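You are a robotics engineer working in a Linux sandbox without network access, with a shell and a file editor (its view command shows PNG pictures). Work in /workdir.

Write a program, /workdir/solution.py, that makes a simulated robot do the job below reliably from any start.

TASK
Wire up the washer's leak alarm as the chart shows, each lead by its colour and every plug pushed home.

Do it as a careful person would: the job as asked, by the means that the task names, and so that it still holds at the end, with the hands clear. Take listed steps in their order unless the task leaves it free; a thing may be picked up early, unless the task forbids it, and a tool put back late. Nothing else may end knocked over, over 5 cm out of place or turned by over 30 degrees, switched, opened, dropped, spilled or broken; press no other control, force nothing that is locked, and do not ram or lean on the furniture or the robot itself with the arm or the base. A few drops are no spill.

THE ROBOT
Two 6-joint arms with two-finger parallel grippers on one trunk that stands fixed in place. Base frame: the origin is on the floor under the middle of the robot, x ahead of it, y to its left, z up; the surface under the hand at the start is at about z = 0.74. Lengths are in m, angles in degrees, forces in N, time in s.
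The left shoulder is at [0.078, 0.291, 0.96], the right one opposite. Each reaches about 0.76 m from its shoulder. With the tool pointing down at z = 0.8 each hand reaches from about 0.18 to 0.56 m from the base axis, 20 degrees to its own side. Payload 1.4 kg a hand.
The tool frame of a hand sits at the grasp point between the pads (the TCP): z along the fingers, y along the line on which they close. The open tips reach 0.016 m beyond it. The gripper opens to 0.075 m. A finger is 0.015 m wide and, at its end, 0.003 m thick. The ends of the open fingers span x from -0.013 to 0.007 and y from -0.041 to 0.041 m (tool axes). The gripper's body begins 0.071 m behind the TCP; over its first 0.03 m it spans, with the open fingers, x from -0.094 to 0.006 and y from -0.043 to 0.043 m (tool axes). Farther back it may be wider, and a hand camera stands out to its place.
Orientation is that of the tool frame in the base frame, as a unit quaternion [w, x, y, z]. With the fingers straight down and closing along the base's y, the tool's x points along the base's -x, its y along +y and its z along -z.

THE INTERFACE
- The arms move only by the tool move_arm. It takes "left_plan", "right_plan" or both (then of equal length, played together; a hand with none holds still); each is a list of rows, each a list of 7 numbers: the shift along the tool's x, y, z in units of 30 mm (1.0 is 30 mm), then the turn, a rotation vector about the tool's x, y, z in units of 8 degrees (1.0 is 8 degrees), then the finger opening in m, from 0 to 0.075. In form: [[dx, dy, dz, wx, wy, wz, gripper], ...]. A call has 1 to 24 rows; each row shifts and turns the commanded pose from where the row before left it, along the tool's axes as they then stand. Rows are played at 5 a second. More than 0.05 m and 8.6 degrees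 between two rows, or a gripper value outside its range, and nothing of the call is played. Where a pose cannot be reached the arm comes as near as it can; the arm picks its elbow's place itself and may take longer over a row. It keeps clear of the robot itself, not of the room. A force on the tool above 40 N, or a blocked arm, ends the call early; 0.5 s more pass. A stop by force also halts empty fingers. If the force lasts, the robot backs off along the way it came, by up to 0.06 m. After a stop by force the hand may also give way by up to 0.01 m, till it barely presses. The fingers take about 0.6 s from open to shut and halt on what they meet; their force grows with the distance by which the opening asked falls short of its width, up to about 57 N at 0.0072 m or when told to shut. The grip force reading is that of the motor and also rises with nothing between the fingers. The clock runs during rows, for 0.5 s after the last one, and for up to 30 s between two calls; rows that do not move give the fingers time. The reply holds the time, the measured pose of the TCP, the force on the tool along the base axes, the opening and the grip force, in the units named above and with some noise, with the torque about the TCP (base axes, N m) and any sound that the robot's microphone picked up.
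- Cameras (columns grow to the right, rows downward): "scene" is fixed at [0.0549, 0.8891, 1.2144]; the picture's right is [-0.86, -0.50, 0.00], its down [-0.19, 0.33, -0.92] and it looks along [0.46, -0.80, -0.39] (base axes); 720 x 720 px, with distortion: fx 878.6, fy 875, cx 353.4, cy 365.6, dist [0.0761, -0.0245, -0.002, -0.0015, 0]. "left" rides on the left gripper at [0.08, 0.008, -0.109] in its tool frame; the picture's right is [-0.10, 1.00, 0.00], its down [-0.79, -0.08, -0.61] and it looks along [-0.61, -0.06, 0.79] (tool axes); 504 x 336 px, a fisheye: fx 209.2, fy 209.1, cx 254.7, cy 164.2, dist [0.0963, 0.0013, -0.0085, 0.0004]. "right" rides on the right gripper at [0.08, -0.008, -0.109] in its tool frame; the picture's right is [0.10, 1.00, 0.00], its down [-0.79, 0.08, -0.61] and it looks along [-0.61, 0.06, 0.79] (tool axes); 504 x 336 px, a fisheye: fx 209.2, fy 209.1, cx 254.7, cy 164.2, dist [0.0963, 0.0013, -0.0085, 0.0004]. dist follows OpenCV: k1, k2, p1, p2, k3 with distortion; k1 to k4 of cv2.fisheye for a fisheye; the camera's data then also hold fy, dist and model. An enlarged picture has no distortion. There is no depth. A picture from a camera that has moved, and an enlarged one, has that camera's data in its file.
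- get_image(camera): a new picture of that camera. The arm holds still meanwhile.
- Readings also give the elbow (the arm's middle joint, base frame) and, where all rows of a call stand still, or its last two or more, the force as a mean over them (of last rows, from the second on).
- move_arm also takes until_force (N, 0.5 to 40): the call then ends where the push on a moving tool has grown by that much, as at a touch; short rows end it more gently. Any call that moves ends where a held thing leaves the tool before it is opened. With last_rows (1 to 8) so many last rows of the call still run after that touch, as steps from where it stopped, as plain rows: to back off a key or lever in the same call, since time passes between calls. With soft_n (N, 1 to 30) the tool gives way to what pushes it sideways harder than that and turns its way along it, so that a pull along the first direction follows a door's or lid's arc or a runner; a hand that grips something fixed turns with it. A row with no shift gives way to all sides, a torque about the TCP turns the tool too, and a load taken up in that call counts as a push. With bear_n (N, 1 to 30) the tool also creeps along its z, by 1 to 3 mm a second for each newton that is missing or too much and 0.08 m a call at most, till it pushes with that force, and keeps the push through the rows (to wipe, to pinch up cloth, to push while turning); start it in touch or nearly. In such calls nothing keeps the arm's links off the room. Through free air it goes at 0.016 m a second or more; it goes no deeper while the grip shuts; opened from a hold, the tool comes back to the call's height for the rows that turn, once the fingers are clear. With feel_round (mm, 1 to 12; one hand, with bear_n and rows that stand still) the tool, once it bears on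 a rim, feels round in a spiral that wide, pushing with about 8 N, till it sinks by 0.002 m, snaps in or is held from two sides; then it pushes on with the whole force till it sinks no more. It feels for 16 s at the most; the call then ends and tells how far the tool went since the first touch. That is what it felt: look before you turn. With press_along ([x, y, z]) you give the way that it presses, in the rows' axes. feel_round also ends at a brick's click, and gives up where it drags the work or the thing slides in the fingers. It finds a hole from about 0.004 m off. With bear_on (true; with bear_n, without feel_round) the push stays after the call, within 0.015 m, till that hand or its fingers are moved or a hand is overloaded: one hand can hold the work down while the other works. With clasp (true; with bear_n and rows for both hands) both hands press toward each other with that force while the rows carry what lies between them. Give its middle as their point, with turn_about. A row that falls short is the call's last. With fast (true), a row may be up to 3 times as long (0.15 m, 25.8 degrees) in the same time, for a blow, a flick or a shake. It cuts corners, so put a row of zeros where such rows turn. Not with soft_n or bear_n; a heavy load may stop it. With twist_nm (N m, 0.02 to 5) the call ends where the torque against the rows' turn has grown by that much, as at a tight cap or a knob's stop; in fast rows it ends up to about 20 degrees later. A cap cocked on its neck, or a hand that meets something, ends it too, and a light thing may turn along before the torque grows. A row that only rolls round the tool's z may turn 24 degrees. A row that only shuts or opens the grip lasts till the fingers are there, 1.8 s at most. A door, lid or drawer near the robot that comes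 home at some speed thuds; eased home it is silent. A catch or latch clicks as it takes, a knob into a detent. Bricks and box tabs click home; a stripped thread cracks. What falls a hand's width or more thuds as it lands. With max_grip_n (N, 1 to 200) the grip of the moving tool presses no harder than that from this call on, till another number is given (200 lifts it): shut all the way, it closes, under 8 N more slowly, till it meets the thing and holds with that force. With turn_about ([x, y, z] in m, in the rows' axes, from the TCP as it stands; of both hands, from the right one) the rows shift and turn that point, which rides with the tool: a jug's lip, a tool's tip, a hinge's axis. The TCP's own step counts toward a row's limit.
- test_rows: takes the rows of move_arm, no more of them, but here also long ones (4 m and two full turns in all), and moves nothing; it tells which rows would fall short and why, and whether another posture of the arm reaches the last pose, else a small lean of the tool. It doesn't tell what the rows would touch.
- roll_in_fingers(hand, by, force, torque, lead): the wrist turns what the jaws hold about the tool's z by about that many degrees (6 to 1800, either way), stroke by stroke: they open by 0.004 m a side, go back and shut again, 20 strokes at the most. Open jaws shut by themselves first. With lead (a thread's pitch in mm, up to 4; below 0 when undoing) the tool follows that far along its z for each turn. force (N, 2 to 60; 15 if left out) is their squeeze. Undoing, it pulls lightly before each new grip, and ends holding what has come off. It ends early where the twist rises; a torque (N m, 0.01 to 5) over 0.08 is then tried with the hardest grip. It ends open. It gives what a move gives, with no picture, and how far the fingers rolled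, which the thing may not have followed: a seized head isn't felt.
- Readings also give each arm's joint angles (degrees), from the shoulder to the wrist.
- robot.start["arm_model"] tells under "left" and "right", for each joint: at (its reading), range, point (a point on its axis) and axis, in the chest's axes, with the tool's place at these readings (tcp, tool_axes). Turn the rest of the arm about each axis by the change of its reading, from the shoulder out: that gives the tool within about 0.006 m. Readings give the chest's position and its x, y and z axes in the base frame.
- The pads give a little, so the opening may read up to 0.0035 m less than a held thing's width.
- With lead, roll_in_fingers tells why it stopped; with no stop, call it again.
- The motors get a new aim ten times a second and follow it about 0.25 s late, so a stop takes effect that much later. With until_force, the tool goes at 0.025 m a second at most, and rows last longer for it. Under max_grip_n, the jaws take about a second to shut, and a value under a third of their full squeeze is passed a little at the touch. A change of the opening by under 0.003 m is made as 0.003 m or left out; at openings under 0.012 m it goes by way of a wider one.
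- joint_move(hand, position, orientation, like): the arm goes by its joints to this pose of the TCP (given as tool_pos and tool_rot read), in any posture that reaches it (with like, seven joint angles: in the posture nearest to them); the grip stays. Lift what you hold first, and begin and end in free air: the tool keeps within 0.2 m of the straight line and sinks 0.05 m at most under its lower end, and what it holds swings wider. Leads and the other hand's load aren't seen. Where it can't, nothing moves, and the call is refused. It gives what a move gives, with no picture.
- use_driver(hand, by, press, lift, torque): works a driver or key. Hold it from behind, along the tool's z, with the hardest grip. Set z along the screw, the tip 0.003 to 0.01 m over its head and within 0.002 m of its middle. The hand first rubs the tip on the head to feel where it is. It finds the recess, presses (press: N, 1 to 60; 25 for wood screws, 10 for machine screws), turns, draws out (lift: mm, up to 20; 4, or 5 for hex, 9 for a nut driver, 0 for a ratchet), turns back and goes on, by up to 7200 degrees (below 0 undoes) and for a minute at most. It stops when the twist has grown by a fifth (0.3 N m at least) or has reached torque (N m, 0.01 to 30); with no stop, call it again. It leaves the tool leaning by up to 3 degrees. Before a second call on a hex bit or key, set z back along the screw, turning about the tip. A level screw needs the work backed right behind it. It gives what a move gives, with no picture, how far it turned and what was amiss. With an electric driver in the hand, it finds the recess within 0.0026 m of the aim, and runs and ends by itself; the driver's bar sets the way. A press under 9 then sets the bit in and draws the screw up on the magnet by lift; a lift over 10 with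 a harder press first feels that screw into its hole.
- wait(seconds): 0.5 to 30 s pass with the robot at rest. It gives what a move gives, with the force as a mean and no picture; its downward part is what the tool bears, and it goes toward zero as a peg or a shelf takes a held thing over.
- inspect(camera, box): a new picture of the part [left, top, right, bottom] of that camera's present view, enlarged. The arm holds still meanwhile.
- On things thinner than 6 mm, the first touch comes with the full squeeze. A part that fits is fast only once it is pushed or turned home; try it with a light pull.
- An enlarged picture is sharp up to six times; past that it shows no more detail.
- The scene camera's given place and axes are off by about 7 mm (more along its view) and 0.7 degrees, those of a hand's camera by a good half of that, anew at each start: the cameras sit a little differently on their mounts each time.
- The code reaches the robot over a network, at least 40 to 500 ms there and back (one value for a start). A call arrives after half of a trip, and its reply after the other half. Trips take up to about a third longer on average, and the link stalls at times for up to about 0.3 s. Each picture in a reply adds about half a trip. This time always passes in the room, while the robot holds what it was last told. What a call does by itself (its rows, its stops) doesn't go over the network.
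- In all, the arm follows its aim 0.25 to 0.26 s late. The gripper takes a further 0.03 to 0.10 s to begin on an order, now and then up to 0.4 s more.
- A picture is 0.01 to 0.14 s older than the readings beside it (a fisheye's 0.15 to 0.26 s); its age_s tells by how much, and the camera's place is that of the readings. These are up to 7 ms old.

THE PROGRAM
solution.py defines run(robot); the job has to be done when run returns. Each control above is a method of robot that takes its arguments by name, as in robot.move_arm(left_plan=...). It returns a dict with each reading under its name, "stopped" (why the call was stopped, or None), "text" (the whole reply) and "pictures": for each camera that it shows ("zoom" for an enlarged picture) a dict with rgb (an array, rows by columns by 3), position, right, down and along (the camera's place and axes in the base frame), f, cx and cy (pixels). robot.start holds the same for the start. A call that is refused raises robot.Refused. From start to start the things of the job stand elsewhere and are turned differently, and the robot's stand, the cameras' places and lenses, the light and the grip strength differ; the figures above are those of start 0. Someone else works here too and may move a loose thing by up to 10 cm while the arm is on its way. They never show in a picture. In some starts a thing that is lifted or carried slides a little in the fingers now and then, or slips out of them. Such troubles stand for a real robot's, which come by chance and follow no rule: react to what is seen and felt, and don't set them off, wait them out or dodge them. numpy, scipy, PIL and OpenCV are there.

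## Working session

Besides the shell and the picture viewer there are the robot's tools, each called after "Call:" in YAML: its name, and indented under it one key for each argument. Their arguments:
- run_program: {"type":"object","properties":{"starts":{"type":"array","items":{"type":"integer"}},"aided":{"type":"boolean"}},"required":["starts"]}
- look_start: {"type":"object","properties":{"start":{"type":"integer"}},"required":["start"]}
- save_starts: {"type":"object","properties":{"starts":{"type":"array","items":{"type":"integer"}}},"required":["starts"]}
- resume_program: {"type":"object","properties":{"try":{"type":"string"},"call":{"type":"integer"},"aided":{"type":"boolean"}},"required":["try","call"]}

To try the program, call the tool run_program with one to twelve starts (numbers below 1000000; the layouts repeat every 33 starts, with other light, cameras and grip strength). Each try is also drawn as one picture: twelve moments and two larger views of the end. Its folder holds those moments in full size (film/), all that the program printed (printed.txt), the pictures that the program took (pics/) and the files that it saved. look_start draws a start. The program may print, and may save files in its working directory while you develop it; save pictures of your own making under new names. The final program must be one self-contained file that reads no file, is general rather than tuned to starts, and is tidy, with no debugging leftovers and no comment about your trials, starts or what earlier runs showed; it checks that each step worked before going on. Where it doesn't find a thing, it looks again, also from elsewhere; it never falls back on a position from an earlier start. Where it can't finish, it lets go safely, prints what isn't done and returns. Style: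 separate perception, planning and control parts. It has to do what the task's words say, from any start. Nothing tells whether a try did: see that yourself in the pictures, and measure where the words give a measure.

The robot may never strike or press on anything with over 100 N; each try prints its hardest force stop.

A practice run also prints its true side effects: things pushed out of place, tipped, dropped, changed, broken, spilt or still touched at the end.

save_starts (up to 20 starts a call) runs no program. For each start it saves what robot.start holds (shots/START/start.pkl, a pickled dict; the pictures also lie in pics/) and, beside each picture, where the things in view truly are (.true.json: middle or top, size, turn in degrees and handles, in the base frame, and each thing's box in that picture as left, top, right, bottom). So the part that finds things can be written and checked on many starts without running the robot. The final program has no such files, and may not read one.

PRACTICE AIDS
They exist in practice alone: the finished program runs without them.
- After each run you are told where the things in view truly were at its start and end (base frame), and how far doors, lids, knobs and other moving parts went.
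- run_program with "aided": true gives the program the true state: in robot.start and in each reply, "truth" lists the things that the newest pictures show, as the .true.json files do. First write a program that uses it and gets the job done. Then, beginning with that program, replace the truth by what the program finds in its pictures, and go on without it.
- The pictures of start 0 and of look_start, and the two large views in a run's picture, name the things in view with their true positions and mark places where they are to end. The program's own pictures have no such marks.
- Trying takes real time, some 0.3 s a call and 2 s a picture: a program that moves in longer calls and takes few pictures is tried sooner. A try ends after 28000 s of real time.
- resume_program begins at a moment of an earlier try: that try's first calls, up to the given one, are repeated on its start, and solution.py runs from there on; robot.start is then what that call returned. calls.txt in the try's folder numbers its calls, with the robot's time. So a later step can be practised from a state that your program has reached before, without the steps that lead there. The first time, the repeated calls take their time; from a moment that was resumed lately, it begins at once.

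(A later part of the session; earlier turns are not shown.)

```bash
cd /workdir && cat src/h_job.py | head -520
```

```text
LEAD_PLACES = [(-150, 130), (-150, -130), (-120, 400), (-120, -420), (140, 370), (140, -390), (-150, 0)]
AIM_OFFSETS = np.array([(0, 0), (0, 0), (0, 0), (0, -2), (0, 2), (2, 0), (-2, 0), (0, -4), (0, 4)]) * MM
PUSHES = [(13, 0), (16, 0), (16, -2.5), (16, 2.5), (20, 0), (20, -3), (20, 3), (24, 0)]  # force, pitch in degrees
TOUCH, LIGHT_PUSH, LIGHT_PULL, FIRM_PULLS = 2.5, 6.0, 4.0, (16.0, 22.0)
SNUG_GAP, HOME_GAP = 1.2 * MM, 2.3 * MM  # the most that a plug seems to stand out at the very end, and when latched
MOST_STEPS = 60


class Job:
    """Does the wiring step by step, each from a fresh look."""

    def __init__(self, robot):
        self.arms = [Arm(robot, side) for side in ("left", "right")]
        self.parked = set()
        self.doubtful, self.pushed_again = set(), set()  # sockets
        self.scene = None
        self.fresh, self.last_seen = [], {}
        self.failures, self.dead_ends = Counter(), Counter()
        self.shifts_begun, self.shifts_done = Counter(), Counter()

    # ---- getting about

    def arm_of(self, hand):
        return next(arm for arm in self.arms if arm.hand is hand)

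    @staticmethod
    def parking(arm, tilt=35, height=0.26, inward=0.0):
        side = 1 if arm.side == "left" else -1
        return Pose(tool_axes(-side * inward, np.radians(tilt)), [0.27, side * (0.42 - inward / 3), TABLE_Z + height])

    def go(self, arm, q, holding=False):
        stops = self.scene.route(arm.hand, arm.q, q, holding)
        if stops is None:
            raise Setback(f"no free way for the {arm.side} arm")
        arm.move(stops, step=0.025 if holding else 0.035, rest=2)

    def park(self, arm):
        if arm not in self.parked:
            self.go(arm, arm.joints(self.parking(arm)))
            self.parked.add(arm)

    def travel(self, arm, q):
        for other in self.arms:
            if other is not arm:
                self.park(other)
        self.parked.discard(arm)
        self.go(arm, q)

    def pictures_of(self, point, half_size, distances, elevations, yaw=0.0, hands=None):
        """Pictures of the surroundings of a point, from one viewpoint after the other."""
        corners = np.array([(x, y, z) for x in (-1, 1) for y in (-1, 1) for z in (-1, 1)]) * half_size
        for hand, q in self.scene.viewpoints(point, distances, elevations, yaw, hands):
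            arm = self.arm_of(hand)
            try:
                self.travel(arm, q)
            except Setback:
                continue
            yield arm, arm.look(point + corners @ rot(UP * yaw).T)

    # ---- getting to know the place

    def learn_fingers(self, arm):
        for tilt, height in ((0, 0.21), (-12, 0.18), (10, 0.15)):
            arm.reach(self.parking(arm, tilt, height), rest=2)
            picture = arm.look(arm.pose(np.array([(6, y, z) for y in (-50, 50) for z in (-25, 30)]) * MM), 10)
            fingers = fit_fingers(picture, arm.hand.fingers, arm.width)
            if fingers is not None:
                arm.hand.fingers = fingers
                break
        arm.reach(self.parking(arm), rest=1)
        self.parked.add(arm)

    def find_board(self):
        hands = [arm.hand for arm in self.arms]

        def assume(siren):
            self.scene = Scene(Calibration(hands, siren - [0.01, SOCKETS["siren"].y * MM, 0]))

        for inward, arm in product((0.0, 0.4, 0.7), self.arms[::-1]):
            if inward:
                self.parked.discard(arm)
                arm.reach(self.parking(arm, inward=inward), rest=2)
            siren = spot_siren(arm.look())
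            if siren is None:
                continue
            assume(siren)
            for looker, picture in self.pictures_of(siren, (0.03, 0.13, 0.06), (0.27, 0.33), (35, 45)):
                nearer = spot_siren(picture)
                assume(siren if nearer is None else nearer)
                if self.sight_board(looker, [picture], search=True):
                    return
        raise Setback("the board was not found")

    def sight_board(self, arm, pictures, search=False):
        """Takes in a sighting of the board's front; returns the board's pose as this hand now finds it."""
        camera, board = pictures[0].pose, self.scene.board
        ahead = camera.R @ unit(np.r_[(np.array(pictures[0].rgb.shape[:2]) / 2 - pictures[0].centre)
                                      / pictures[0].focal, 1])
        pivot = camera.p + ahead * (board.R[:, 0] @ (board.p - camera.p)) / (board.R[:, 0] @ ahead)
        guesses = [(0, 0)] + [(turn, shift) for shift in (0, 0.03, -0.03) for turn in (0, 0.15, -0.15) if search]
        for turn, shift in guesses:
            guess = Pose(rot(UP * turn), pivot + [shift, 0, 0]) @ Pose(p=-pivot) @ board
            fit = locate_face(pictures, camera.inv @ guess, *((30.0, 0.12) if search else (15.0, 0.04)))
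            local = fit and self.scene.calibration.update(arm.hand, pictures[0].q, fit)
            if local:
                return arm.hand.camera(pictures[0].q) @ local
        return None

    def calibrate(self):
        """Has both cameras see the board, from as far across as each comfortably gets."""
        left, right = self.arms
        for arm, places in ((right, (0.0, -0.08, -0.16, -0.22)), (left, (0.15, 0.1, 0.05)), (left, (0.0, 0.05, 0.1))):
            points = [self.scene.board([0, y, 0.01]) for y in places]
            pictures = (picture for point in points for _, picture in self.pictures_of(
                point, (0.0, 0.11, 0.05), (0.25, 0.3), (45, 35), yaw_of(point - arm.chain.shoulder) / 2, [arm.hand]))
            if not any(self.sight_board(arm, [picture], search=True) for picture in pictures):
                raise Setback(f"the {arm.side} camera did not find the board")

    def study_chart(self):
        for y in (0.0, -0.12, 0.12):
            middle = self.scene.board([0.24, y, 0.11])
            for arm, picture in self.pictures_of(middle, (0.05, 0.36, 0.14), (0.5, 0.44), (32, 26, 22)):
                chart = locate_chart(picture, self.scene.board)
                if chart is not None:
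                    picture = arm.look(chart(chart_points((-220, 220), (0, 280)).reshape(-1, 3)))
                    self.scene.chart = locate_chart(picture, self.scene.board) or chart
                    self.scene.wiring = read_chart(picture, self.scene.chart) or {}
                    if self.scene.wiring:
                        return
        raise Setback("the chart could not be read")

    # ---- finding leads

    def survey(self, point, turn=0.0):
        """Looks at the table round a point and notes the plugs that lie there."""
        point = np.r_[point[:2], TABLE_Z]
        for _, picture in self.pictures_of(point, (0.14, 0.19, 0), (0.37, 0.31), (74, 66, 58, 50, 42, 35), turn):
            view = TopView(picture, point, 0.23, self.scene.solids())
            self.scene.views = [view] + self.scene.views[:11]
            self.scene.overlaps |= view.overlaps()
            self.fresh += [plug for colour in self.scene.wiring for plug in view.plugs(colour)]
            for colour in self.scene.wiring:
                if self.plugs(colour):
                    self.last_seen[colour] = np.mean([plug.middle for plug in self.plugs(colour)], 0)
            return

    def plugs(self, colour):
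        return distinct([plug for plug in self.fresh if plug.colour == colour])[:len(self.scene.sockets(colour))]

    def search(self, colour):
        """Looks, from ever more places, until the loose plugs of this colour are seen or their place can be told."""
        near = self.last_seen.get(colour, self.scene.seat(self.scene.wiring[colour][1]).p)
        places = sorted((self.scene.board([x * MM, y * MM, 0]) for x, y in LEAD_PLACES),
                        key=lambda place: np.linalg.norm(place - near))
        turns = np.roll([0.0, 0.5, -0.5], self.failures[colour] // 2)
        outward = 0.1 * np.sign(self.scene.board.inv(near)[1]) * (self.failures[colour] % 2)
        first = [(near + [-0.03, outward, 0], turns[0])] if colour in self.last_seen else []
        looks = first + [(place, turn) for turn in turns for place in places]
        for count, (place, turn) in enumerate(looks):
            plugs = [plug for plug in self.plugs(colour) if plug.score > (1.15 if count < 4 else 0)]
            if len(plugs) == len(self.scene.sockets(colour)) or (plugs and count >= 2):
                break
            if count == 4 and (ends := self.cable_ends(colour)):
                return ends
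            self.survey(place, turn)
        return self.plugs(colour)

    def cable_ends(self, colour):
        """Follows the cable of a half plugged lead to where its loose plug should be."""
        for socket in self.scene.sockets(colour, True):
            seat = self.scene.seat(socket)
            self.survey(seat([-0.13, 0, 0]))
            end = self.scene.views[0].far_end(colour, seat)
            if end is not None:
                return [end]
        return []

    # ---- taking and moving leads

    def take(self, colour, grasp):
        """Shuts the fingers on a handle, steering by close looks. Returns the arm and the grasp as it was made."""
        arm = self.arm_of(grasp.hand)
        self.fresh = []
        self.scene.snags.append(grasp.handle.point)
        self.travel(arm, arm.joints(grasp_pose(grasp).shifted(HOVER * UP)))
        for count in range(4):
            grasp = self.refined(arm, colour, grasp)
            above = grasp_pose(grasp).shifted(0.02 * UP)
            if count and abs(above.inv(arm.pose.p)[1]) < 2.5 * MM:
                break
            arm.reach(above, step=0.012, rest=1)
            arm.settle(above, np.array([1.5, 1.5, 3]) * MM, tries=2)
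        self.touch_down(arm, grasp_pose(grasp))
        self.pinch(arm, grasp.handle)
        return arm, grasp

    def refined(self, arm, colour, grasp):
        handle = grasp.handle
        picture = arm.look(handle.point + patch((-45, 40), (45,)) @ rot(UP * grasp.yaw).T)
        if handle.behind:
            view = TopView(picture, handle.point, 0.08, self.scene.solids())
            found = view.cable_near(colour, handle.point, handle.yaw)
        else:
            found = plug_near(picture, colour, handle.point, handle.yaw, self.scene.solids())
        if found is None:
            raise Setback(f"the {colour} lead is not where it was seen")
        point, yaw = found
        grasp = grasp._replace(handle=handle._replace(point=point, yaw=yaw), yaw=grasp.yaw + wrap(yaw - handle.yaw))
        if self.scene.clearance([grasp_pose(grasp)]) < 2 * MM:
            raise Setback(f"no room for the fingers at the {colour} lead")
        return grasp

    @staticmethod
    def touch_down(arm, pose):
        """Lowers the fingers through this pose until their tips stand on the table."""
        for depth in np.array([2, 6, 10, 14]) * MM:
            before = arm.pose.p[2]
            arm.reach(pose.shifted(-depth * UP), step=0.007, rest=1, free=False)
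            lag = arm.pose.p[2] - pose.p[2] + depth
            if lag > 6 * MM or (lag > 2.5 * MM and before - arm.pose.p[2] < 2 * MM):
                break
        if arm.pose.p[2] > pose.p[2] + 8 * MM:
            raise Setback("the fingers came down on something")

    def pinch(self, arm, handle):
        """Shuts the fingers; if they slide over a cable, once more from lower down."""
        arm.grip(0.0)
        least, most = CABLE_WIDTHS if handle.behind else PLUG_WIDTHS
        if handle.behind and arm.width < least:
            lower = arm.pose.shifted(-5 * MM * UP)
            arm.grip(OPEN)
            arm.reach(lower, lower.shifted(-5 * MM * UP), step=0.005, rest=1, free=False)
            arm.grip(0.0)
        if not least < arm.width < most:
            raise Setback("the fingers did not get a clean hold")

    @staticmethod
    def has_room(arm, pose):
        q = arm.hand.solve(pose, arm.q, 0.03)
        return q is not None and arm.hand.trunk_gap(q) > 4 * MM

    def lift(self, arm, backward, pull):
        """Draws the lead back from under what may lie on it, then raises it."""
        drawn = arm.pose.shifted(pull * backward + 6 * MM * UP)
        if self.scene.clearance([drawn]) < 3 * MM or not self.has_room(arm, drawn):
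            drawn = arm.pose.shifted(6 * MM * UP)
        with suppress(Stopped):
            arm.reach(arm.pose.shifted(4 * MM * UP), free=False)
        arm.reach(drawn, drawn.shifted((HOVER - 4 * MM) * UP), step=0.012, rest=2)

    def let_go(self, arm):
        arm.grip(OPEN)
        for away in (HOVER * UP - 0.01 * heading(yaw_of(arm.pose.R[:, 1]) - np.pi / 2), HOVER * UP, [-0.03, 0, 0.03]):
            if self.has_room(arm, arm.pose.shifted(away)):
                arm.reach(arm.pose.shifted(away), step=0.015, free=False)
                return

    def put_down(self, arm):
        """Lays what the fingers still hold on the table, clear of the board."""
        pose, back = arm.pose, -self.scene.board.R[:, 0]
        drop = pose(FINGER_TIP)[2] - TABLE_Z - 0.002
        for distance in np.arange(0, 0.2, 0.02) if arm.width > 0.0005 and drop > 0.012 else ():
            over = pose.shifted(distance * back)
            if self.scene.clearance([over, over.shifted(-drop * UP)], FULL_HAND) > 0.04:
                arm.reach(over, over.shifted(-drop * UP), step=0.015, free=False)
                break

    def withdraw(self):
        """After a setback: frees both hands and gets them off the table."""
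        for arm in self.arms:
            if not arm.opening:
                with suppress(Setback):
                    self.put_down(arm)
            if not arm.opening or arm.pose.p[2] < TABLE_Z + 0.055:
                with suppress(Setback):
                    self.let_go(arm)

    def shift(self, colour, grasp, final, place):
        """Moves a plug, by its body or by its cable, to a better place."""
        self.shifts_begun[colour] += 1
        arm, _ = self.take(colour, grasp)
        self.scene.missed_places.append(place)
        goal, backward = grasp_pose(final).shifted(3 * MM * UP), -heading(grasp.handle.yaw)
        way = (goal.p - arm.pose.p) @ backward
        self.lift(arm, backward, np.clip(way, 0.0, 0.06))
        self.go(arm, arm.joints(goal.shifted(HOVER * UP)), holding=not grasp.handle.behind)
        arm.reach(goal, step=0.015, free=False)
        self.let_go(arm)
        self.shifts_done[colour] += 1
        self.last_seen[colour] = (place + grasp.handle.point + grasp.handle.behind * heading(grasp.handle.yaw)) / 2

    # ---- plugging in

    @staticmethod
    def look_at_held(arm, hold):
        picture = arm.look((arm.pose @ hold.pose)(patch((-32, 36), (10,))))
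        if not PLUG_WIDTHS[0] < arm.width < PLUG_WIDTHS[1]:
            raise Setback(f"the {hold.colour} plug is no longer properly held")
        hold.update(picture)
        if not HELD_TILTS[0] < hold.tilt < HELD_TILTS[1]:
            raise Setback(f"the {hold.colour} plug has turned in the fingers")
        return picture

    def sight_seat(self, arm, hold, socket):
        """Looks at the held plug and the board together. Returns the seat as the hand now finds it."""
        seat = self.scene.seat(socket)
        close = self.look_at_held(arm, hold)
        board = self.sight_board(arm, [arm.look(seat(SOCKET_SURROUNDINGS)), close])
        if board is None:
            raise Setback(f"the {socket} socket could not be seen")
        return self.scene.seat(socket, board)

    def feel_face(self, arm, hold, socket, seat):
        """Touches the pin lightly to the housing beside the socket, to learn how far it stands out of the fingers."""
        beside = (6 * MM * np.sign(arm.chain.shoulder[1]), 0)
        arm.reach(aiming(seat, hold, 9 * MM, beside), step=0.005)
        steps = [(aiming(seat, hold, standoff * MM, beside), 0) for standoff in (6, 3, 0, -2)]
        steps += [(aiming(seat, hold, -4 * MM, beside), TOUCH * share) for share in (0.3, 0.7, 1, 1)]
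        with suppress(Stopped):
            arm.press(steps, hold.tip, seat.R[:, 0])
        seat = self.sight_seat(arm, hold, socket)
        hold.draw_back(arm.hand.fingers.inv.p, (seat.inv @ arm.pose)(hold.tip)[0], arm.pose.R.T @ seat.R[:, 0])
        arm.reach(arm.pose.shifted(-5 * MM * seat.R[:, 0]), step=0.005, free=False)
        if setback_of(hold) < 2 * MM:
            raise Setback(f"the {hold.colour} plug sits too deep in the fingers")
        return seat

    def enter(self, arm, hold, socket):
        """Brings the pin into the socket, steering by sight. Returns the seat."""
        seat = self.scene.seat(socket)
        self.go(arm, arm.joints(aiming(seat, hold, 0.04, (0, 0.025))), holding=True)
        arm.reach(aiming(seat, hold, 0.026), aiming(seat, hold, 0.018), step=0.012, rest=2)
        seat = self.feel_face(arm, hold, socket, self.sight_seat(arm, hold, socket))
        for offset in AIM_OFFSETS:
            seat = self.line_up(arm, hold, socket, seat, offset)
            steps = [(aiming(seat, hold, standoff * MM, offset), 0) for standoff in (2, 0, -2, -4)]
            self.wiggle(arm, hold, aiming(seat, hold, -5 * MM, offset), seat, LIGHT_PUSH, steps)
            seat = self.sight_seat(arm, hold, socket)
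            depth, aside, _ = (seat.inv @ arm.pose)(hold.tip)
            if not self.entered(arm, hold, seat) and depth > 0.5 * MM and abs(aside) < 1.2 * MM:
                self.wiggle(arm, hold, arm.pose.shifted(2 * MM * seat.R[:, 0]), seat, PUSHES[0][0])
                seat = self.sight_seat(arm, hold, socket)
            if arm.snapped or self.entered(arm, hold, seat):
                height = (seat.inv @ arm.pose)(hold.tip)[2]
                hold.raise_tip(np.clip(height, -MM, MM) - height)
                return seat
            arm.reach(arm.pose.shifted(-9 * MM * seat.R[:, 0]), step=0.005, free=False)
        raise Setback(f"the {hold.colour} plug did not go into the {socket} socket")

    def line_up(self, arm, hold, socket, seat, offset):
        """Brings the pin's tip just in front of the socket, or so much off it. Returns the seat."""
        for _ in range(3):
            arm.reach(aiming(seat, hold, 4 * MM, offset), step=0.005, rest=1)
            arm.settle(aiming(seat, hold, 4 * MM, offset), np.array([1.5, 0.5, 0.5]) * MM, tries=3)
            seat = self.sight_seat(arm, hold, socket)
            if np.hypot(*(seat.inv @ arm.pose)(hold.tip)[1:] - offset) < 1.3 * MM:
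                break
        return seat

    @staticmethod
    def entered(arm, hold, seat):
        depth, *aside = (seat.inv @ arm.pose)(hold.tip)
        return depth > 1.8 * MM + max(np.hypot(*aside) - 1.5 * MM, 0)

    @staticmethod
    def wiggle(arm, hold, pose, seat, force, approach=()):
        """One push along the socket from a pose of the fingers, with a small circling so that the pin cannot jam."""
        pivot = hold.pose([0.002, 0, 0])

        def leaning(turn):
            axes = rot(seat.R @ turn) @ pose.R
            return Pose(axes, pose(pivot) - axes @ pivot)

        lean = np.radians(1.5 if force < 18 else 1.1)
        steps = [(pose, force * share / 3) for share in (1, 2, 3)]
        steps += [(leaning(lean * np.array([0, np.sin(phase), np.cos(phase)])), force)
                  for phase in np.arange(10) * 2 * np.pi / 5]
        steps += [(pose, force * share / 3) for share in (2, 1, 0, 0)]
        with suppress(Stopped):
            arm.press([*approach, *steps], pivot, seat.R[:, 0])

    def press_home(self, arm, hold, socket, seat):
        """Pushes ever harder until the plug is heard to snap in, or else holds against a light pull."""
        for force, pitch in PUSHES:
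            if arm.snapped:
                break
            if not self.entered(arm, hold, seat):
                raise Missed(f"the {hold.colour} plug came out of the {socket} socket")
            gap = np.clip(-(seat.inv @ arm.pose @ hold.pose).p[0] - 4 * MM, 0, 6 * MM)
            pose = seat @ Pose(rot([0, np.radians(pitch), 0]), [-gap, 0, 0]) @ hold.pose.inv
            self.wiggle(arm, hold, pose, seat, force)
            if not arm.snapped:
                seat = self.sight_seat(arm, hold, socket)
        if arm.snapped:
            self.wiggle(arm, hold, seat @ hold.pose.inv, seat, max(force, 20))  # the latch takes short of the end
            return arm.snapped
        self.wiggle(arm, hold, seat @ hold.pose.inv, seat, -LIGHT_PULL)
        seat = self.sight_seat(arm, hold, socket)
        return (seat.inv @ arm.pose @ hold.pose).p[0] > -1.5 * MM

    def take_plug(self, colour, grasp):
        """Takes a plug by the rear half of its body. Returns the arm and the hold."""
        arm, grasp = self.take(colour, grasp)
        pose, middle = grasp_pose(grasp), grasp.handle.point
        for attempt in range(4):
            if attempt:
                arm.grip(OPEN)
                arm.reach(arm.pose.shifted(6 * MM * UP), pose.shifted(6 * MM * UP), step=0.007, free=False)
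                self.touch_down(arm, pose)
                self.pinch(arm, grasp.handle)
            hold = Hold(colour, lying_hold(arm.pose, middle))
            if hold.entangled(self.look_at_held(arm, hold)):
                raise Setback(f"another lead is caught above the {colour} plug")
            middle = (arm.pose @ hold.pose)([-BODY_LENGTH / 2 * MM, 0, 0])
            if 6.5 * MM < setback_of(hold) < 16 * MM:
                return arm, hold
            pose = pose.shifted(np.clip(0.8 * (setback_of(hold) - GRIP_SETBACK), -6 * MM, 6 * MM) * heading(grasp.yaw))
        raise Setback(f"the {colour} plug does not sit well in the fingers")

    def connect(self, colour, grasp, socket):
        arm, hold = self.take_plug(colour, grasp)
        self.lift(arm, -heading(grasp.yaw), 0.015)
        self.doubtful.add(socket)
        self.finish_push(arm, hold, socket, self.enter(arm, hold, socket))

    def finish_push(self, arm, hold, socket, seat):
        self.scene.plugged[socket] = False
        try:
            home = self.press_home(arm, hold, socket, seat)
        except Missed:
            del self.scene.plugged[socket]
            raise
        except Setback:
            home = False
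        self.let_go(arm)
        self.check(socket, home)

    def check(self, socket, was_home):
        """Looks whether a plug is in this socket and still home, and notes that. Returns how far it stands out."""
        seat, gaps = self.scene.seat(socket), []
        most = HOME_GAP if socket in self.pushed_again else SNUG_GAP
        colour = next(colour for colour, sockets in self.scene.wiring.items() if socket in sockets)
        for turn in (0.0, 0.4, -0.4, 0.2, -0.2):
            for arm, picture in self.pictures_of(seat([-0.01, 0, 0.005]), (0.035, 0.08, 0.02), (0.24,),
                                                 (60, 54, 48, 42), yaw_of(seat.R[:, 0]) + turn):
                board = self.sight_board(arm, [picture])
                if board is not None:
                    camera = arm.hand.camera(picture.q)
                    gaps.append(measure_gap(picture, colour, camera.inv @ self.scene.seat(socket, board)))
                break
            if len(gaps) == 3 or min(gaps, default=np.inf) < (most if was_home else np.inf):
                break
        if not gaps:
            raise Setback(f"the {socket} socket could not be seen")
        self.doubtful.discard(socket)
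        self.scene.plugged[socket] = was_home and min(gaps) < most
        if min(gaps) == np.inf:
            del self.scene.plugged[socket]
        return min(gaps)

    def take_from_socket(self, colour, socket, gap):
        """Shuts the fingers on a plug that stands so far out of this socket. Returns the arm, the hold and the seat."""
        seat = self.scene.seat(socket)
        arm = min(self.arms, key=lambda each: abs(each.chain.shoulder[1] - seat.p[1]))

        def grasp_at(seat):
            yaw = yaw_of(seat.R[:, 0])
            return Grasp(arm.hand, Handle(seat([-gap - BODY_LENGTH / 2 * MM, 0, -0.002]), yaw, 0.0), yaw, GRIP_TILTS[0])

        self.travel(arm, arm.joints(grasp_pose(grasp_at(seat)).shifted(0.035 * UP)))
        for _ in range(3):
            seat = self.scene.seat(socket, self.sight_board(arm, [arm.look(seat(SOCKET_SURROUNDINGS))]))
            above = grasp_pose(grasp_at(seat)).shifted(0.022 * UP)
            if np.linalg.norm(above.p - arm.pose.p) < 2.5 * MM:
                break
            arm.reach(above, step=0.012, rest=1)
            arm.settle(above, np.array([1.5, 1.5, 2]) * MM, tries=2)
        arm.reach(grasp_pose(grasp_at(seat)), step=0.007, rest=1, free=False)
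        arm.settle(grasp_pose(grasp_at(seat)), np.array([3, 3, 1.5]) * MM, tries=2)
        self.pinch(arm, grasp_at(seat).handle)
        try:
            seat = self.scene.seat(socket, self.sight_board(arm, [arm.look(seat(SOCKET_SURROUNDINGS))]))
        except Setback:
            self.let_go(arm)
            raise
        plug = arm.pose.inv @ seat
        x, _, z = plug([-gap - BODY_LENGTH / 2 * MM, 0, 0])
        return arm, Hold(colour, held_pose(x, z, np.arctan2(plug.R[2, 0], -plug.R[0, 0]))), seat

    def push_again(self, colour, socket):
        """Pushes a plug that is in its socket but not known to be home."""
        gap = self.check(socket, False)
        if socket in self.scene.plugged:
            self.pushed_again.add(socket)
            arm, hold, seat = self.take_from_socket(colour, socket, gap)
            self.finish_push(arm, hold, socket, seat)

    def draw_out(self, colour, socket):
        """Unplugs a lead whose loose plug cannot be got at, drags that into the open, and plugs the lead in again."""
        arm, hold, seat = self.take_from_socket(colour, socket, 0.0)
        self.doubtful.add(socket)
        for pull in FIRM_PULLS:
            with suppress(Setback):
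                self.wiggle(arm, hold, seat @ hold.pose.inv, seat, -pull)
            if "pop" in arm.sounds:
                break
        else:
            self.let_go(arm)
            raise Setback(f"the {colour} plug holds fast in the {socket} socket")
        self.scene.plugged[socket] = False
        arm.reach(aiming(seat, hold, 0.03), step=0.007, rest=2)
        away = -np.sign(seat.inv(self.last_seen[colour])[1])
        poses = [aiming(seat, hold, 0.08, (away * distance, 0.015)) for distance in (0.2, 0.15, 0.1, 0.05, 0.0)]
        arm.reach(*[pose for pose in poses[::-1] if self.has_room(arm, pose)], step=0.012)
        self.look_at_held(arm, hold)
        if hold.looked is None:
            raise Setback(f"the {colour} plug does not sit well in the fingers")
        self.finish_push(arm, hold, socket, self.enter(arm, hold, socket))

    # ---- the whole job
```

```bash
cd /workdir && sed -n 520,650p src/h_job.py && cat src/g_arm.py
```

```text
    # ---- the whole job

    def next_colour(self):
        """A lead that is begun; else one that lies near and on top, and will not hang over other loose plugs."""
        scene = self.scene

        def cost(colour):
            seen, span = self.last_seen.get(colour), scene.span(colour)
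            far = seen is None or abs(scene.board.inv(seen)[1] + 0.04) > 0.33
            total = 0.5 * far + np.ptp(span) + 0.4 * self.failures[colour] - 2 * len(scene.sockets(colour, True))
            total += min(sum(scene.trouble(plug, body_of(plug)) for plug in self.plugs(colour)), 0.25)
            for other in scene.wiring:
                if other != colour and scene.sockets(other):
                    total += 0.5 * ((other, colour) in scene.overlaps)
                    for plug in self.plugs(other):
                        covered = np.abs(span - scene.board.inv(plug.middle)[1]).min() < 0.025
                        total += 0.1 * covered + 0.2 * scene.pens(colour, other, plug.middle)
            return total

        return min((colour for colour in scene.wiring if scene.sockets(colour)), key=cost, default=None)

    def step(self, colour):
        """Plugs in one end of this lead, or else brings it to where it can be taken."""
        if self.dead_ends[colour] >= 3 and self.scene.sockets(colour, True):
            self.dead_ends[colour] = 0
            return self.draw_out(colour, *self.scene.sockets(colour, True))
        plugs = self.search(colour)
        stranded = (self.shifts_begun[colour] < 9 and self.shifts_done[colour] < 4
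                    and any(self.scene.behind_board(plug.middle) for plug in plugs))
        plan = None if stranded else self.scene.plan_connection(plugs, 0.06 + 0.05 * self.shifts_begun[colour])
        if plan is None:
            shift = (self.scene.plan_shift([best_traced(plug, self.fresh) for plug in plugs])
                     or self.scene.plan_shift(self.cable_ends(colour)))
            if shift is not None:
                return self.shift(colour, *shift)
            plan = self.scene.plan_connection(plugs, 1.0)
        if plan is None:
            self.fresh = []
            self.dead_ends[colour] += 1
            raise Setback(f"no loose {colour} plug was found that can be taken")
        self.shifts_begun[colour] = self.shifts_done[colour] = self.dead_ends[colour] = 0
        grasp, socket = plan
        for other in plugs:
            if np.linalg.norm(other.middle - grasp.handle.point) > 0.02:
                self.last_seen[colour] = 0.75 * other.middle + 0.25 * self.scene.seat(socket)([-0.15, 0, 0])
        self.connect(colour, grasp, socket)
        self.scene.snags, self.scene.missed_places = [], []

    def learn_hands(self):
        for arm in self.arms:
            self.learn_fingers(arm)
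            arm.opening = OPEN

    def look_round(self):
        for x, y in LEAD_PLACES[:2]:
            self.survey(self.scene.board([x * MM, y * MM, 0]))

    def prepare(self):
        for stage in (self.learn_hands, self.find_board, self.calibrate, self.study_chart, self.look_round):
            for tries_left in (2, 1, 0):
                try:
                    stage()
                    break
                except FAULTS as setback:
                    if not tries_left:
                        raise
                    print(f"Trying again: {setback}")

    def undone(self):
        """The colour and socket of each plug that is not known to be home."""
        return [(colour, socket) for colour, sockets in self.scene.wiring.items() for socket in sockets
                if not self.scene.plugged.get(socket)]

    def settle_doubts(self):
        for socket in [socket for socket in SOCKETS if socket in self.doubtful]:
            with suppress(*FAULTS):
                self.check(socket, self.scene.plugged.get(socket, False))
        self.doubtful.clear()

    def work(self):
        for _ in range(MOST_STEPS):
            loose = [(colour, socket) for colour, socket in self.undone() if socket in self.scene.plugged]
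            colour = loose[0][0] if loose else self.next_colour()
            for arm in self.arms:
                arm.sounds.clear()
            try:
                if loose:
                    self.push_again(*loose[0])
                else:
                    self.step(colour)
            except FAULTS as setback:
                print(f"Trying again: {setback}")
                self.withdraw()
                self.failures[colour] += 1
                if self.failures[colour] % 3 == 0:
                    self.doubtful.update(self.scene.wiring[colour])
            if not self.undone() or any("pop" in arm.sounds for arm in self.arms):
                self.doubtful.update(self.scene.plugged)
            self.settle_doubts()
            if not self.undone():
                return

    def finish(self):
        """Gets both hands clear and tells how far the job has got."""
        if self.scene is not None:
            self.withdraw()
            for arm in self.arms:
                with suppress(Setback):
                    self.park(arm)
        if self.scene is None or not self.scene.wiring:
            print("Not done: no lead is plugged in.")
        elif self.undone():
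            print("Not done: " + ", ".join(f"the {colour} plug at {socket}" for colour, socket in self.undone()))
        else:
            print("All leads are plugged in as the chart shows.")


def run(robot):
    job = Job(robot)
    try:
        job.prepare()
        job.work()
    except FAULTS as setback:
        print(f"Stopped: {setback}")
    job.finish()
# ======================================================================================
# Control
# ======================================================================================

ROW_SHIFT, ROW_TURN, MOST_ROWS = 0.03, np.radians(8), 24
WIDE_OPEN = 0.075
MOST_SAG = np.radians(1.5)
FRICTION = np.radians([0.17, 0.75, 0.4, 0.5, 0.4, 0.35])  # how far a joint trails its command


class Setback(Exception):
    """A step did not work out; the job goes on from a new look."""


class Stopped(Setback):
    """The robot ended a move early."""


class Missed(Setback):
    """A held plug is not in its socket."""


FAULTS = (Setback, ValueError, cv2.error)  # a picture that shows too little may also upset a fit


class Arm:
    """Moves one arm in terms of its joint readings and takes its pictures."""

    def __init__(self, robot, side):
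        self.robot, self.side = robot, side
        self.hand = Hand(robot.start, side)
        self.chain, self.sounds = self.hand.chain, []
        self.note(robot.start)
        self.aim, self.opening = self.q, WIDE_OPEN
        self.sag, self.friction = np.zeros(6), FRICTION.copy()
        self.lens = Picture(robot.start["pictures"][side])
        self.gain = white_balance(self.lens)

    @property
    def pose(self):
        return self.hand.pose(self.q)

    @property
    def snapped(self):
        return self.sounds[-1:] == ["snap"]

    def note(self, reply):
        q = np.radians(np.array(reply[self.side + "_joint angles"])[JOINTS])
        pose, slopes = self.chain.slopes(q)
        self.q = q + np.linalg.pinv(slopes[3:]) @ (np.array(reply[self.side + "_tool_pos"]) - pose.p)
        self.width = reply[self.side + "_gripper_width"]

    def call(self, control, **arguments):
        """Uses one of the robot's controls and notes what was heard meanwhile."""
        try:
            reply = control(**arguments)
        except self.robot.Refused as refusal:
            raise Setback(f"the robot refused: {refusal}") from refusal
        for line in reply["text"].splitlines():
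            if line.startswith("heard"):
                self.sounds += re.findall("snap|pop", line.replace("click", "snap"))
        return reply

    def rows(self, path):
        """The rows that lead the command through these joint angles, with the angles reached by each."""
        rows, q, pose = [], self.aim, self.chain.pose(self.aim)
        for goal in path:
            whole = self.chain.pose(goal).minus(pose)
            count = int(max(np.linalg.norm(whole[3:]) / 0.046, np.linalg.norm(whole[:3]) / ROW_TURN)) + 1
            for q_next in np.linspace(q, goal, count + 1)[1:]:
                following = self.chain.pose(q_next)
                step = pose.inv @ following
                rows.append((np.r_[step.p / ROW_SHIFT, rotvec(step.R) / ROW_TURN, self.opening].tolist(), q_next))
                q, pose = q_next, following
        return rows

    def follow(self, path):
        """Plays the commands. Raises Stopped if the robot ends the move early."""
        rows = self.rows(path)
        for first in range(0, len(rows), MOST_ROWS):
            part = rows[first:first + MOST_ROWS]
            reply = self.call(self.robot.move_arm, **{self.side + "_plan": [row for row, _ in part]})
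            self.note(reply)
            self.aim = part[-1][1]
            if reply["stopped"]:
                self.restart("now the measured one" in reply["stopped"])
                raise Stopped(reply["stopped"].split(";")[0])
            if "out of reach" in reply["text"]:
                self.restart(False)
                raise Stopped(f"the {self.side} arm fell short")

    def restart(self, known):
        """Makes the command equal to where the arm is."""
        self.aim = self.q
        if not known:
            pose, like = self.chain.pose(self.q), np.insert(np.degrees(self.q), 2, 0.0)
            self.note(self.call(self.robot.joint_move, hand=self.side, position=pose.p.tolist(), like=like.tolist(),
                                orientation=np.roll(Rotation.from_matrix(pose.R).as_quat(), 1).tolist()))

    def lead(self, q_from, q_to):
        """How far the command has to run ahead for the joints to come from one place to the other."""
        change = q_to - q_from
        return np.where(np.abs(change) > np.radians(0.07), self.sag + self.friction * np.sign(change),
                        np.clip(self.aim - self.q, self.sag - self.friction, self.sag + self.friction))

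    def move(self, goals, step=0.035, rest=0, free=True):
        """Goes in straight lines through these joint readings; free says that nothing is touched at the end."""
        path = [self.q]
        for goal in goals:
            path += self.hand.line(path[-1], goal, step)
        commands = [b + self.lead(a, b) for a, b in zip(path, path[1:])]
        before, way = self.q, np.sign(path[-1] - path[-2])
        self.follow(commands + commands[-1:] * rest)
        lag = self.aim - self.q
        if free and np.abs(lag - self.sag).max() > np.radians(6):
            self.restart(False)
            raise Setback(f"the {self.side} arm did not get where it was sent")
        if free:
            moved = np.abs(self.q - before) > np.radians(0.25)
            surprise = np.where(moved, lag - self.sag - self.friction * way, 0.0)
            self.friction = np.clip(self.friction + 0.1 * surprise * way, 0.4 * FRICTION, 2.5 * FRICTION)
            sag = np.clip(self.sag + 0.5 * surprise, lag - 1.3 * self.friction, lag + 1.3 * self.friction)
            self.sag = np.clip(sag, -MOST_SAG, MOST_SAG)

    def joints(self, pose):
        q = self.hand.solve(pose, self.q, 0.02)
        if q is None:
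            q = self.hand.solve(pose, None, 0.02)
        if q is None:
            raise Setback(f"a place is out of the {self.side} arm's reach")
        return q

    def reach(self, *poses, **options):
        self.move([self.joints(pose) for pose in poses], **options)

    def settle(self, pose, tolerance, tries=4, step=0.012):
        """Corrects until the fingers are within tolerance (along the base axes) of the pose."""
        for _ in range(tries):
            if (np.abs(self.pose.p - pose.p) < tolerance).all():
                break
            self.reach(pose, step=step, rest=1)

    def press(self, steps, point, direction):
        """Passes through poses, each with a force along a direction at a point of the finger frame."""
        commands, q = [], self.q
        for pose, force in steps:
            before, q = q, self.joints(pose)
            commands.append(q + self.sag + self.friction * np.sign(q - before) * (force == 0)
                            + self.hand.strain(q, pose(point), force * direction))
        if not all(self.chain.allows(command, 0.0) for command in commands):
            raise Setback(f"the {self.side} arm cannot press so hard there")
        self.follow(commands)

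    def grip(self, opening):
        if opening and not self.opening:
            with suppress(Stopped):
                self.follow([self.q] * 2)  # the robot forgets a pending push as the fingers open
            self.aim = self.q
        self.opening = opening
        for _ in range(3):
            with suppress(Stopped):
                return self.follow([self.aim] * 2)
        raise Setback(f"the {self.side} fingers are hindered")

    def look(self, points=None, margin=4):
        """An enlarged picture that shows these points (base frame) as far as possible, or else the whole view."""
        height, width = self.lens.rgb.shape[:2]
        box = [0, 0, width, height]
        if points is not None:
            uv = self.lens.pixels(self.hand.camera(self.q).inv(points))
            low, high = np.clip([uv.min(0) - margin, uv.max(0) + margin], 0, [width, height])
            half = np.minimum(np.maximum((high - low) / 2, max(42, 0.2 * (high - low).max())), [width / 2, height / 2])
            middle = np.clip((low + high) / 2, half, [width, height] - half)
            box = [int(v) for v in np.r_[middle - half, middle + half]]
        picture = Picture(self.call(self.robot.inspect, camera=self.side, box=box)["pictures"]["zoom"])
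        picture.q = self.chain.solve(picture.read @ self.hand.mount.inv, self.q, -1.0)
        picture.pose = self.hand.camera(picture.q)
        picture.balanced = balanced(picture.rgb, self.gain)
        picture.fingers, picture.opening = self.hand.fingers, self.width
        return picture
```

```bash
cd /workdir && cat dev/brief.sh; grep -n "WIDTHS\|HOVER =" src/*.py | head; grep -n -i "stop\|Trying" runs/052_start1005/log.txt | head -30; cat dev/hook.py | head -120
```

```text
#!/bin/sh
# brief view of a run's log
grep -E "${2:-=====|grip w|sight_seat|wiggle|PRINT|ROBOT|measure_gap|Error}" /workdir/runs/$1/log.txt | cut -c1-${3:-125} | sed -E 's/ +/ /g; s/sight_seat //'
src/f_plan.py:6:HOVER = 0.045
src/f_plan.py:12:PLUG_WIDTHS = (0.0108, 0.0141)  # what the opening reads with a plug in the fingers
src/f_plan.py:13:CABLE_WIDTHS = (0.0005, 0.0048)
src/h_job.py:228:        least, most = CABLE_WIDTHS if handle.behind else PLUG_WIDTHS
src/h_job.py:297:        if not PLUG_WIDTHS[0] < arm.width < PLUG_WIDTHS[1]:
307:[365 p134] PRINT Trying again: the right arm did not get where it was sent
308:[366 p134]   ROBOT move_arm stopped in row 7 (right hand): the force on the tool passed its limit at 40 N (the reading []
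370:[469 p164] PRINT Trying again: another lead is caught above the yellow plug


# ---------------------------------------------------------------- dev hook
import pickle, traceback, builtins
np.set_printoptions(precision=4, suppress=True, linewidth=170)
def ypr(R): return Rotation.from_matrix(R).as_euler('ZYX',degrees=True).round(1)
_LAST=[None]; _PUSH=[]; _LOG=[]; _N=[0]; _F=open('log.txt','w'); _CALL=[0,0.]; _SUM=[]
def log(*a): _F.write(f'[{_CALL[0]} p{_N[0]}] '+' '.join(str(x) for x in a)+'\n'); _F.flush()
def print(*a): log('PRINT',*a); _SUM.append(' '.join(str(x) for x in a).replace('Trying again: the ','')[:45])
def mm(v): return (np.asarray(v)/MM).round(1)
def _pack(o):
    if isinstance(o,Pose): return ('pose',o.R,o.p)
    if isinstance(o,Picture): return ('pic',o.serial)
    if isinstance(o,tuple) and hasattr(o,'_fields'): return {k:_pack(v) for k,v in zip(o._fields,o) if k not in('view','hand')}
    if isinstance(o,(list,tuple)): return [_pack(v) for v in o]
    if isinstance(o,Solid): return ('solid',o.pose.R,o.pose.p,np.array([o.low,o.high])/MM)
    if isinstance(o,(Hand,Arm)): return o.side
    if isinstance(o,(TopView,Job,Scene)) or callable(o): return None
    return o
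def _wrap(owner,name,show=None,store=True,before=None):
    f=owner[name] if isinstance(owner,dict) else getattr(owner,name)
    static=not isinstance(owner,dict) and isinstance(owner.__dict__[name],staticmethod)
    def g(*a,**k):
        if before: log(name,before(*a,**k))
        r=f(*a,**k)
        if store: _LOG.append((name,_CALL[0],_pack(a),_pack(r)))
        if show:
            t=show(r,*a,**k)
            if t is not None: log(' ',name,t)
        return r
    if isinstance(owner,dict): owner[name]=g
    else: setattr(owner,name,staticmethod(g) if static else g)
_look=Arm.look
def _l(self,*a,**k):
    P=_look(self,*a,**k); _N[0]+=1; P.serial=_N[0]
    _LOG.append(('look',_CALL[0],P.serial,self.side,self.gain,{k:_pack(v) for k,v in P.__dict__.items() if k not in('rgb','balanced')})); return P
Arm.look=_l
G=globals()
_wrap(G,'fit_fingers',lambda r,p,t,o:None if r is None and log('NO FINGERS') else mm(r.p-t.p) if r else None)
_wrap(G,'locate_face',lambda r,*a:'NONE' if r is None else None)
_wrap(G,'fit_held',lambda r,p,c,t,g:f'{mm(r.pose.p)} {ypr(r.pose.R)[1]} from {mm(g.p)} {ypr(g.R)[1]} q {r.front:.2f} {r.rear:.2f} {r.seen:.2f} dtip {mm((g.inv@r.pose)([.014,0,0])-[.014,0,0])}')
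_wrap(G,'measure_plug',lambda r,p,c,g,*a:f'{r.p} {ypr(r.R)} d {mm(r.p-g.p)}')
_wrap(G,'measure_gap',lambda r,*a:'NONE' if r is None else mm(r))
_wrap(TopView,'__init__')
_wrap(G,'plug_near',lambda r,*a:'NONE' if r is None else None)
_wrap(Job,'survey',lambda r,j,p,*a:f"{p[:2].round(2)} "+'; '.join(f'{s.colour[:3]} {s.middle[0]:.3f},{s.middle[1]:.3f} {np.degrees(wrap(s.yaw)):.0f} s{s.score:.2f} c{j.scene.trouble(s,body_of(s)):.2f}' for s in j.fresh if s.view is j.scene.views[0] and j.scene.sockets(s.colour)),False)
def _g(g): return f'{g.hand.side} {g.handle.point[:2].round(3)} yaw {np.degrees(wrap(g.yaw)):.0f} tilt {np.degrees(g.tilt):.0f} behind {g.handle.behind:.3f}'
_wrap(Job,'connect',None,False,lambda j,c,g,s:f'===== {c} -> {s} '+_g(g))
_wrap(Job,'shift',None,False,lambda j,c,g,f,p:(_SUM.append('shift '+c),f'===== {c} '+_g(g)+' TO '+_g(f)[5:-20]+f' plug {p[:2].round(2)}')[1])
_wrap(Job,'draw_out',None,False,lambda j,c,s:(_SUM.append('DRAW '+s),f'===== {c} {s}')[1])
_wrap(Job,'push_again',None,False,lambda j,c,s:(_SUM.append('again '+s),f'===== {c} {s}')[1])
_wrap(Arm,'grip',lambda r,a,o:f'w {mm(a.width)} z {mm(a.pose.p[2]-TABLE_Z)} F {_LAST[0][a.side+"_wrist_force"]}' if o==0 else None,False)
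_wrap(Arm,'settle',lambda r,a,p,t,**k:f'{mm(a.pose.p-p.p)} {np.degrees(a.pose.minus(p)[:3]).round(1)}',False)
_wrap(Job,'wiggle',lambda r,a,h,p,s,f,*x:_PUSH.append(f'{f:.0f}'+'!,'*a.snapped) or f'F {f} {a.sounds} encgap {mm(-(s.inv@a.pose@h.pose).p[0])} w {mm(a.width)}',False)
_wrap(Hold,'draw_back',lambda r,h,e,b,d:f'{mm(b)} setback {mm(setback_of(h))}',False)
_wrap(TopView,'far_end',lambda r,v,c,s:r and f'{r.middle} {np.degrees(r.yaw):.0f}' or 'NONE',False)
_td=Job.touch_down
def _td2(arm,pose):
    r=arm.reach; z=[]
    def r2(p,**k): r(p,**k); z.append(f'{mm(p.p[2]-pose.p[2]):.0f}:{mm(arm.pose.p[2]-pose.p[2])}/{_LAST[0][arm.side+"_wrist_force"][2]}')
    arm.reach=r2
    try: _td(arm,pose)
    finally: del arm.reach; log('  touch',*z,'fwd',mm((arm.pose.p-pose.p)@np.cross(pose.R[:,1],UP)))
Job.touch_down=staticmethod(_td2)
_wrap(Job,'sight_seat',lambda r,j,a,h,s:f'front {mm((r.inv@a.pose@h.pose).p)} tip {mm((r.inv@a.pose@h.pose)([PIN_LENGTH[h.colour]*MM,0,0])[1:])} yp {ypr((r.inv@a.pose@h.pose).R)[:2]}',False)
class _P(pickle.Pickler):
    def persistent_id(s,o):
        if isinstance(o,type) and G.get(o.__name__) is o and o.__module__==Job.__module__: return 'C'+o.__name__
        if isinstance(o,_Robot): return 'R'
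        if isinstance(o,TopView): return 'N'
def snapshot(tag,*a):
    with open(f'state{_CALL[0]}{tag}.pkl','wb') as f: _P(f).dump((JOB,a))
def restore(path,robot):
    global JOB
    class U(pickle.Unpickler):
        def persistent_load(s,i): return G[i[1:]] if i[0]=='C' else robot if i=='R' else None
    JOB,a=U(open(path,'rb')).load(); JOB.scene.views=[]; JOB.fresh=[]; return JOB,a
def _snap(name):
    f=getattr(Job,name)
    def g(s,*a): snapshot(name,*a); return f(s,*a)
    setattr(Job,name,g)
for _n in('press_home','step','enter'): _snap(_n)
class _Robot:
    def __init__(s,r): s.r=r; s.start=r.start; s.Refused=r.Refused
    def __getattr__(s,n):
        f=getattr(s.r,n)
        def g(**k):
            o=f(**k); _CALL[0]+=1; _LAST[0]=o; _CALL[1]=o.get('clock',0)
            if n=='inspect' and o.get('truth') and _TRUTH[0]:
                T=o['truth']; T=T['things'] if isinstance(T,dict) else T
                T=[t for t in T if t['name']==_TRUTH[0]+' plug']
                if T: t=max(T,key=lambda t:t['centre'][2]-abs(t['centre'][1]-_TRUTH[1])); log('   TRUE',t['centre'],'yaw',t['yaw']+90,'tilt',t['tilt'],t['foot_top_z'])
                _TRUTH[0]=None
            if n!='inspect':
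                x=[l for l in o['text'].split('\n') if not l.startswith(('left','right','chest','clock','heard','stop')) or l.startswith(('left hand','right hand'))]
                if x or o['stopped']: log('  ROBOT',n,(o['stopped'] or '')[:90],x)
            return o
        return g
_TRUTH=[None,0]
_lah=Job.look_at_held
def _l2(arm,h):
    _TRUTH[:]=h.colour,arm.pose.p[1]; g=h.pose; r=_lah(arm,h); P=arm.pose@h.pose
    log('   hold',mm(h.pose.p),ypr(h.pose.R)[1],'moved',mm((g.inv@h.pose).p),'setback',mm((P([-.0135,0,0])-arm.pose(FINGER_TIP))@P.R[:,0]),ypr(P.R)[:2]); return r
Job.look_at_held=staticmethod(_l2)
_run=run
MOST_STEPS=45
_wrap(G,'read_chart',lambda r,p,c:f'{c.p} {r is not None}',False)
def run(robot):
    global JOB
    init=Job.__init__
    def i2(s,r):
        global JOB
        JOB=s; init(s,r)
    Job.__init__=i2
    try: _run(_Robot(robot))
    except BaseException: builtins.print(traceback.format_exc()[-900:]); log(traceback.format_exc())
    st={k:v for k,v in robot.start.items() if k!='pictures'}
    pickle.dump((st,_LOG,None if JOB.scene is None else JOB.scene.calibration.state),open('log.pkl','wb'))
    builtins.print('pushes',' '.join(p for p in _PUSH if '!' in p),'home',sum(JOB.scene.plugged.values()) if JOB.scene else None,'|',' | '.join(_SUM)[:400])
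```

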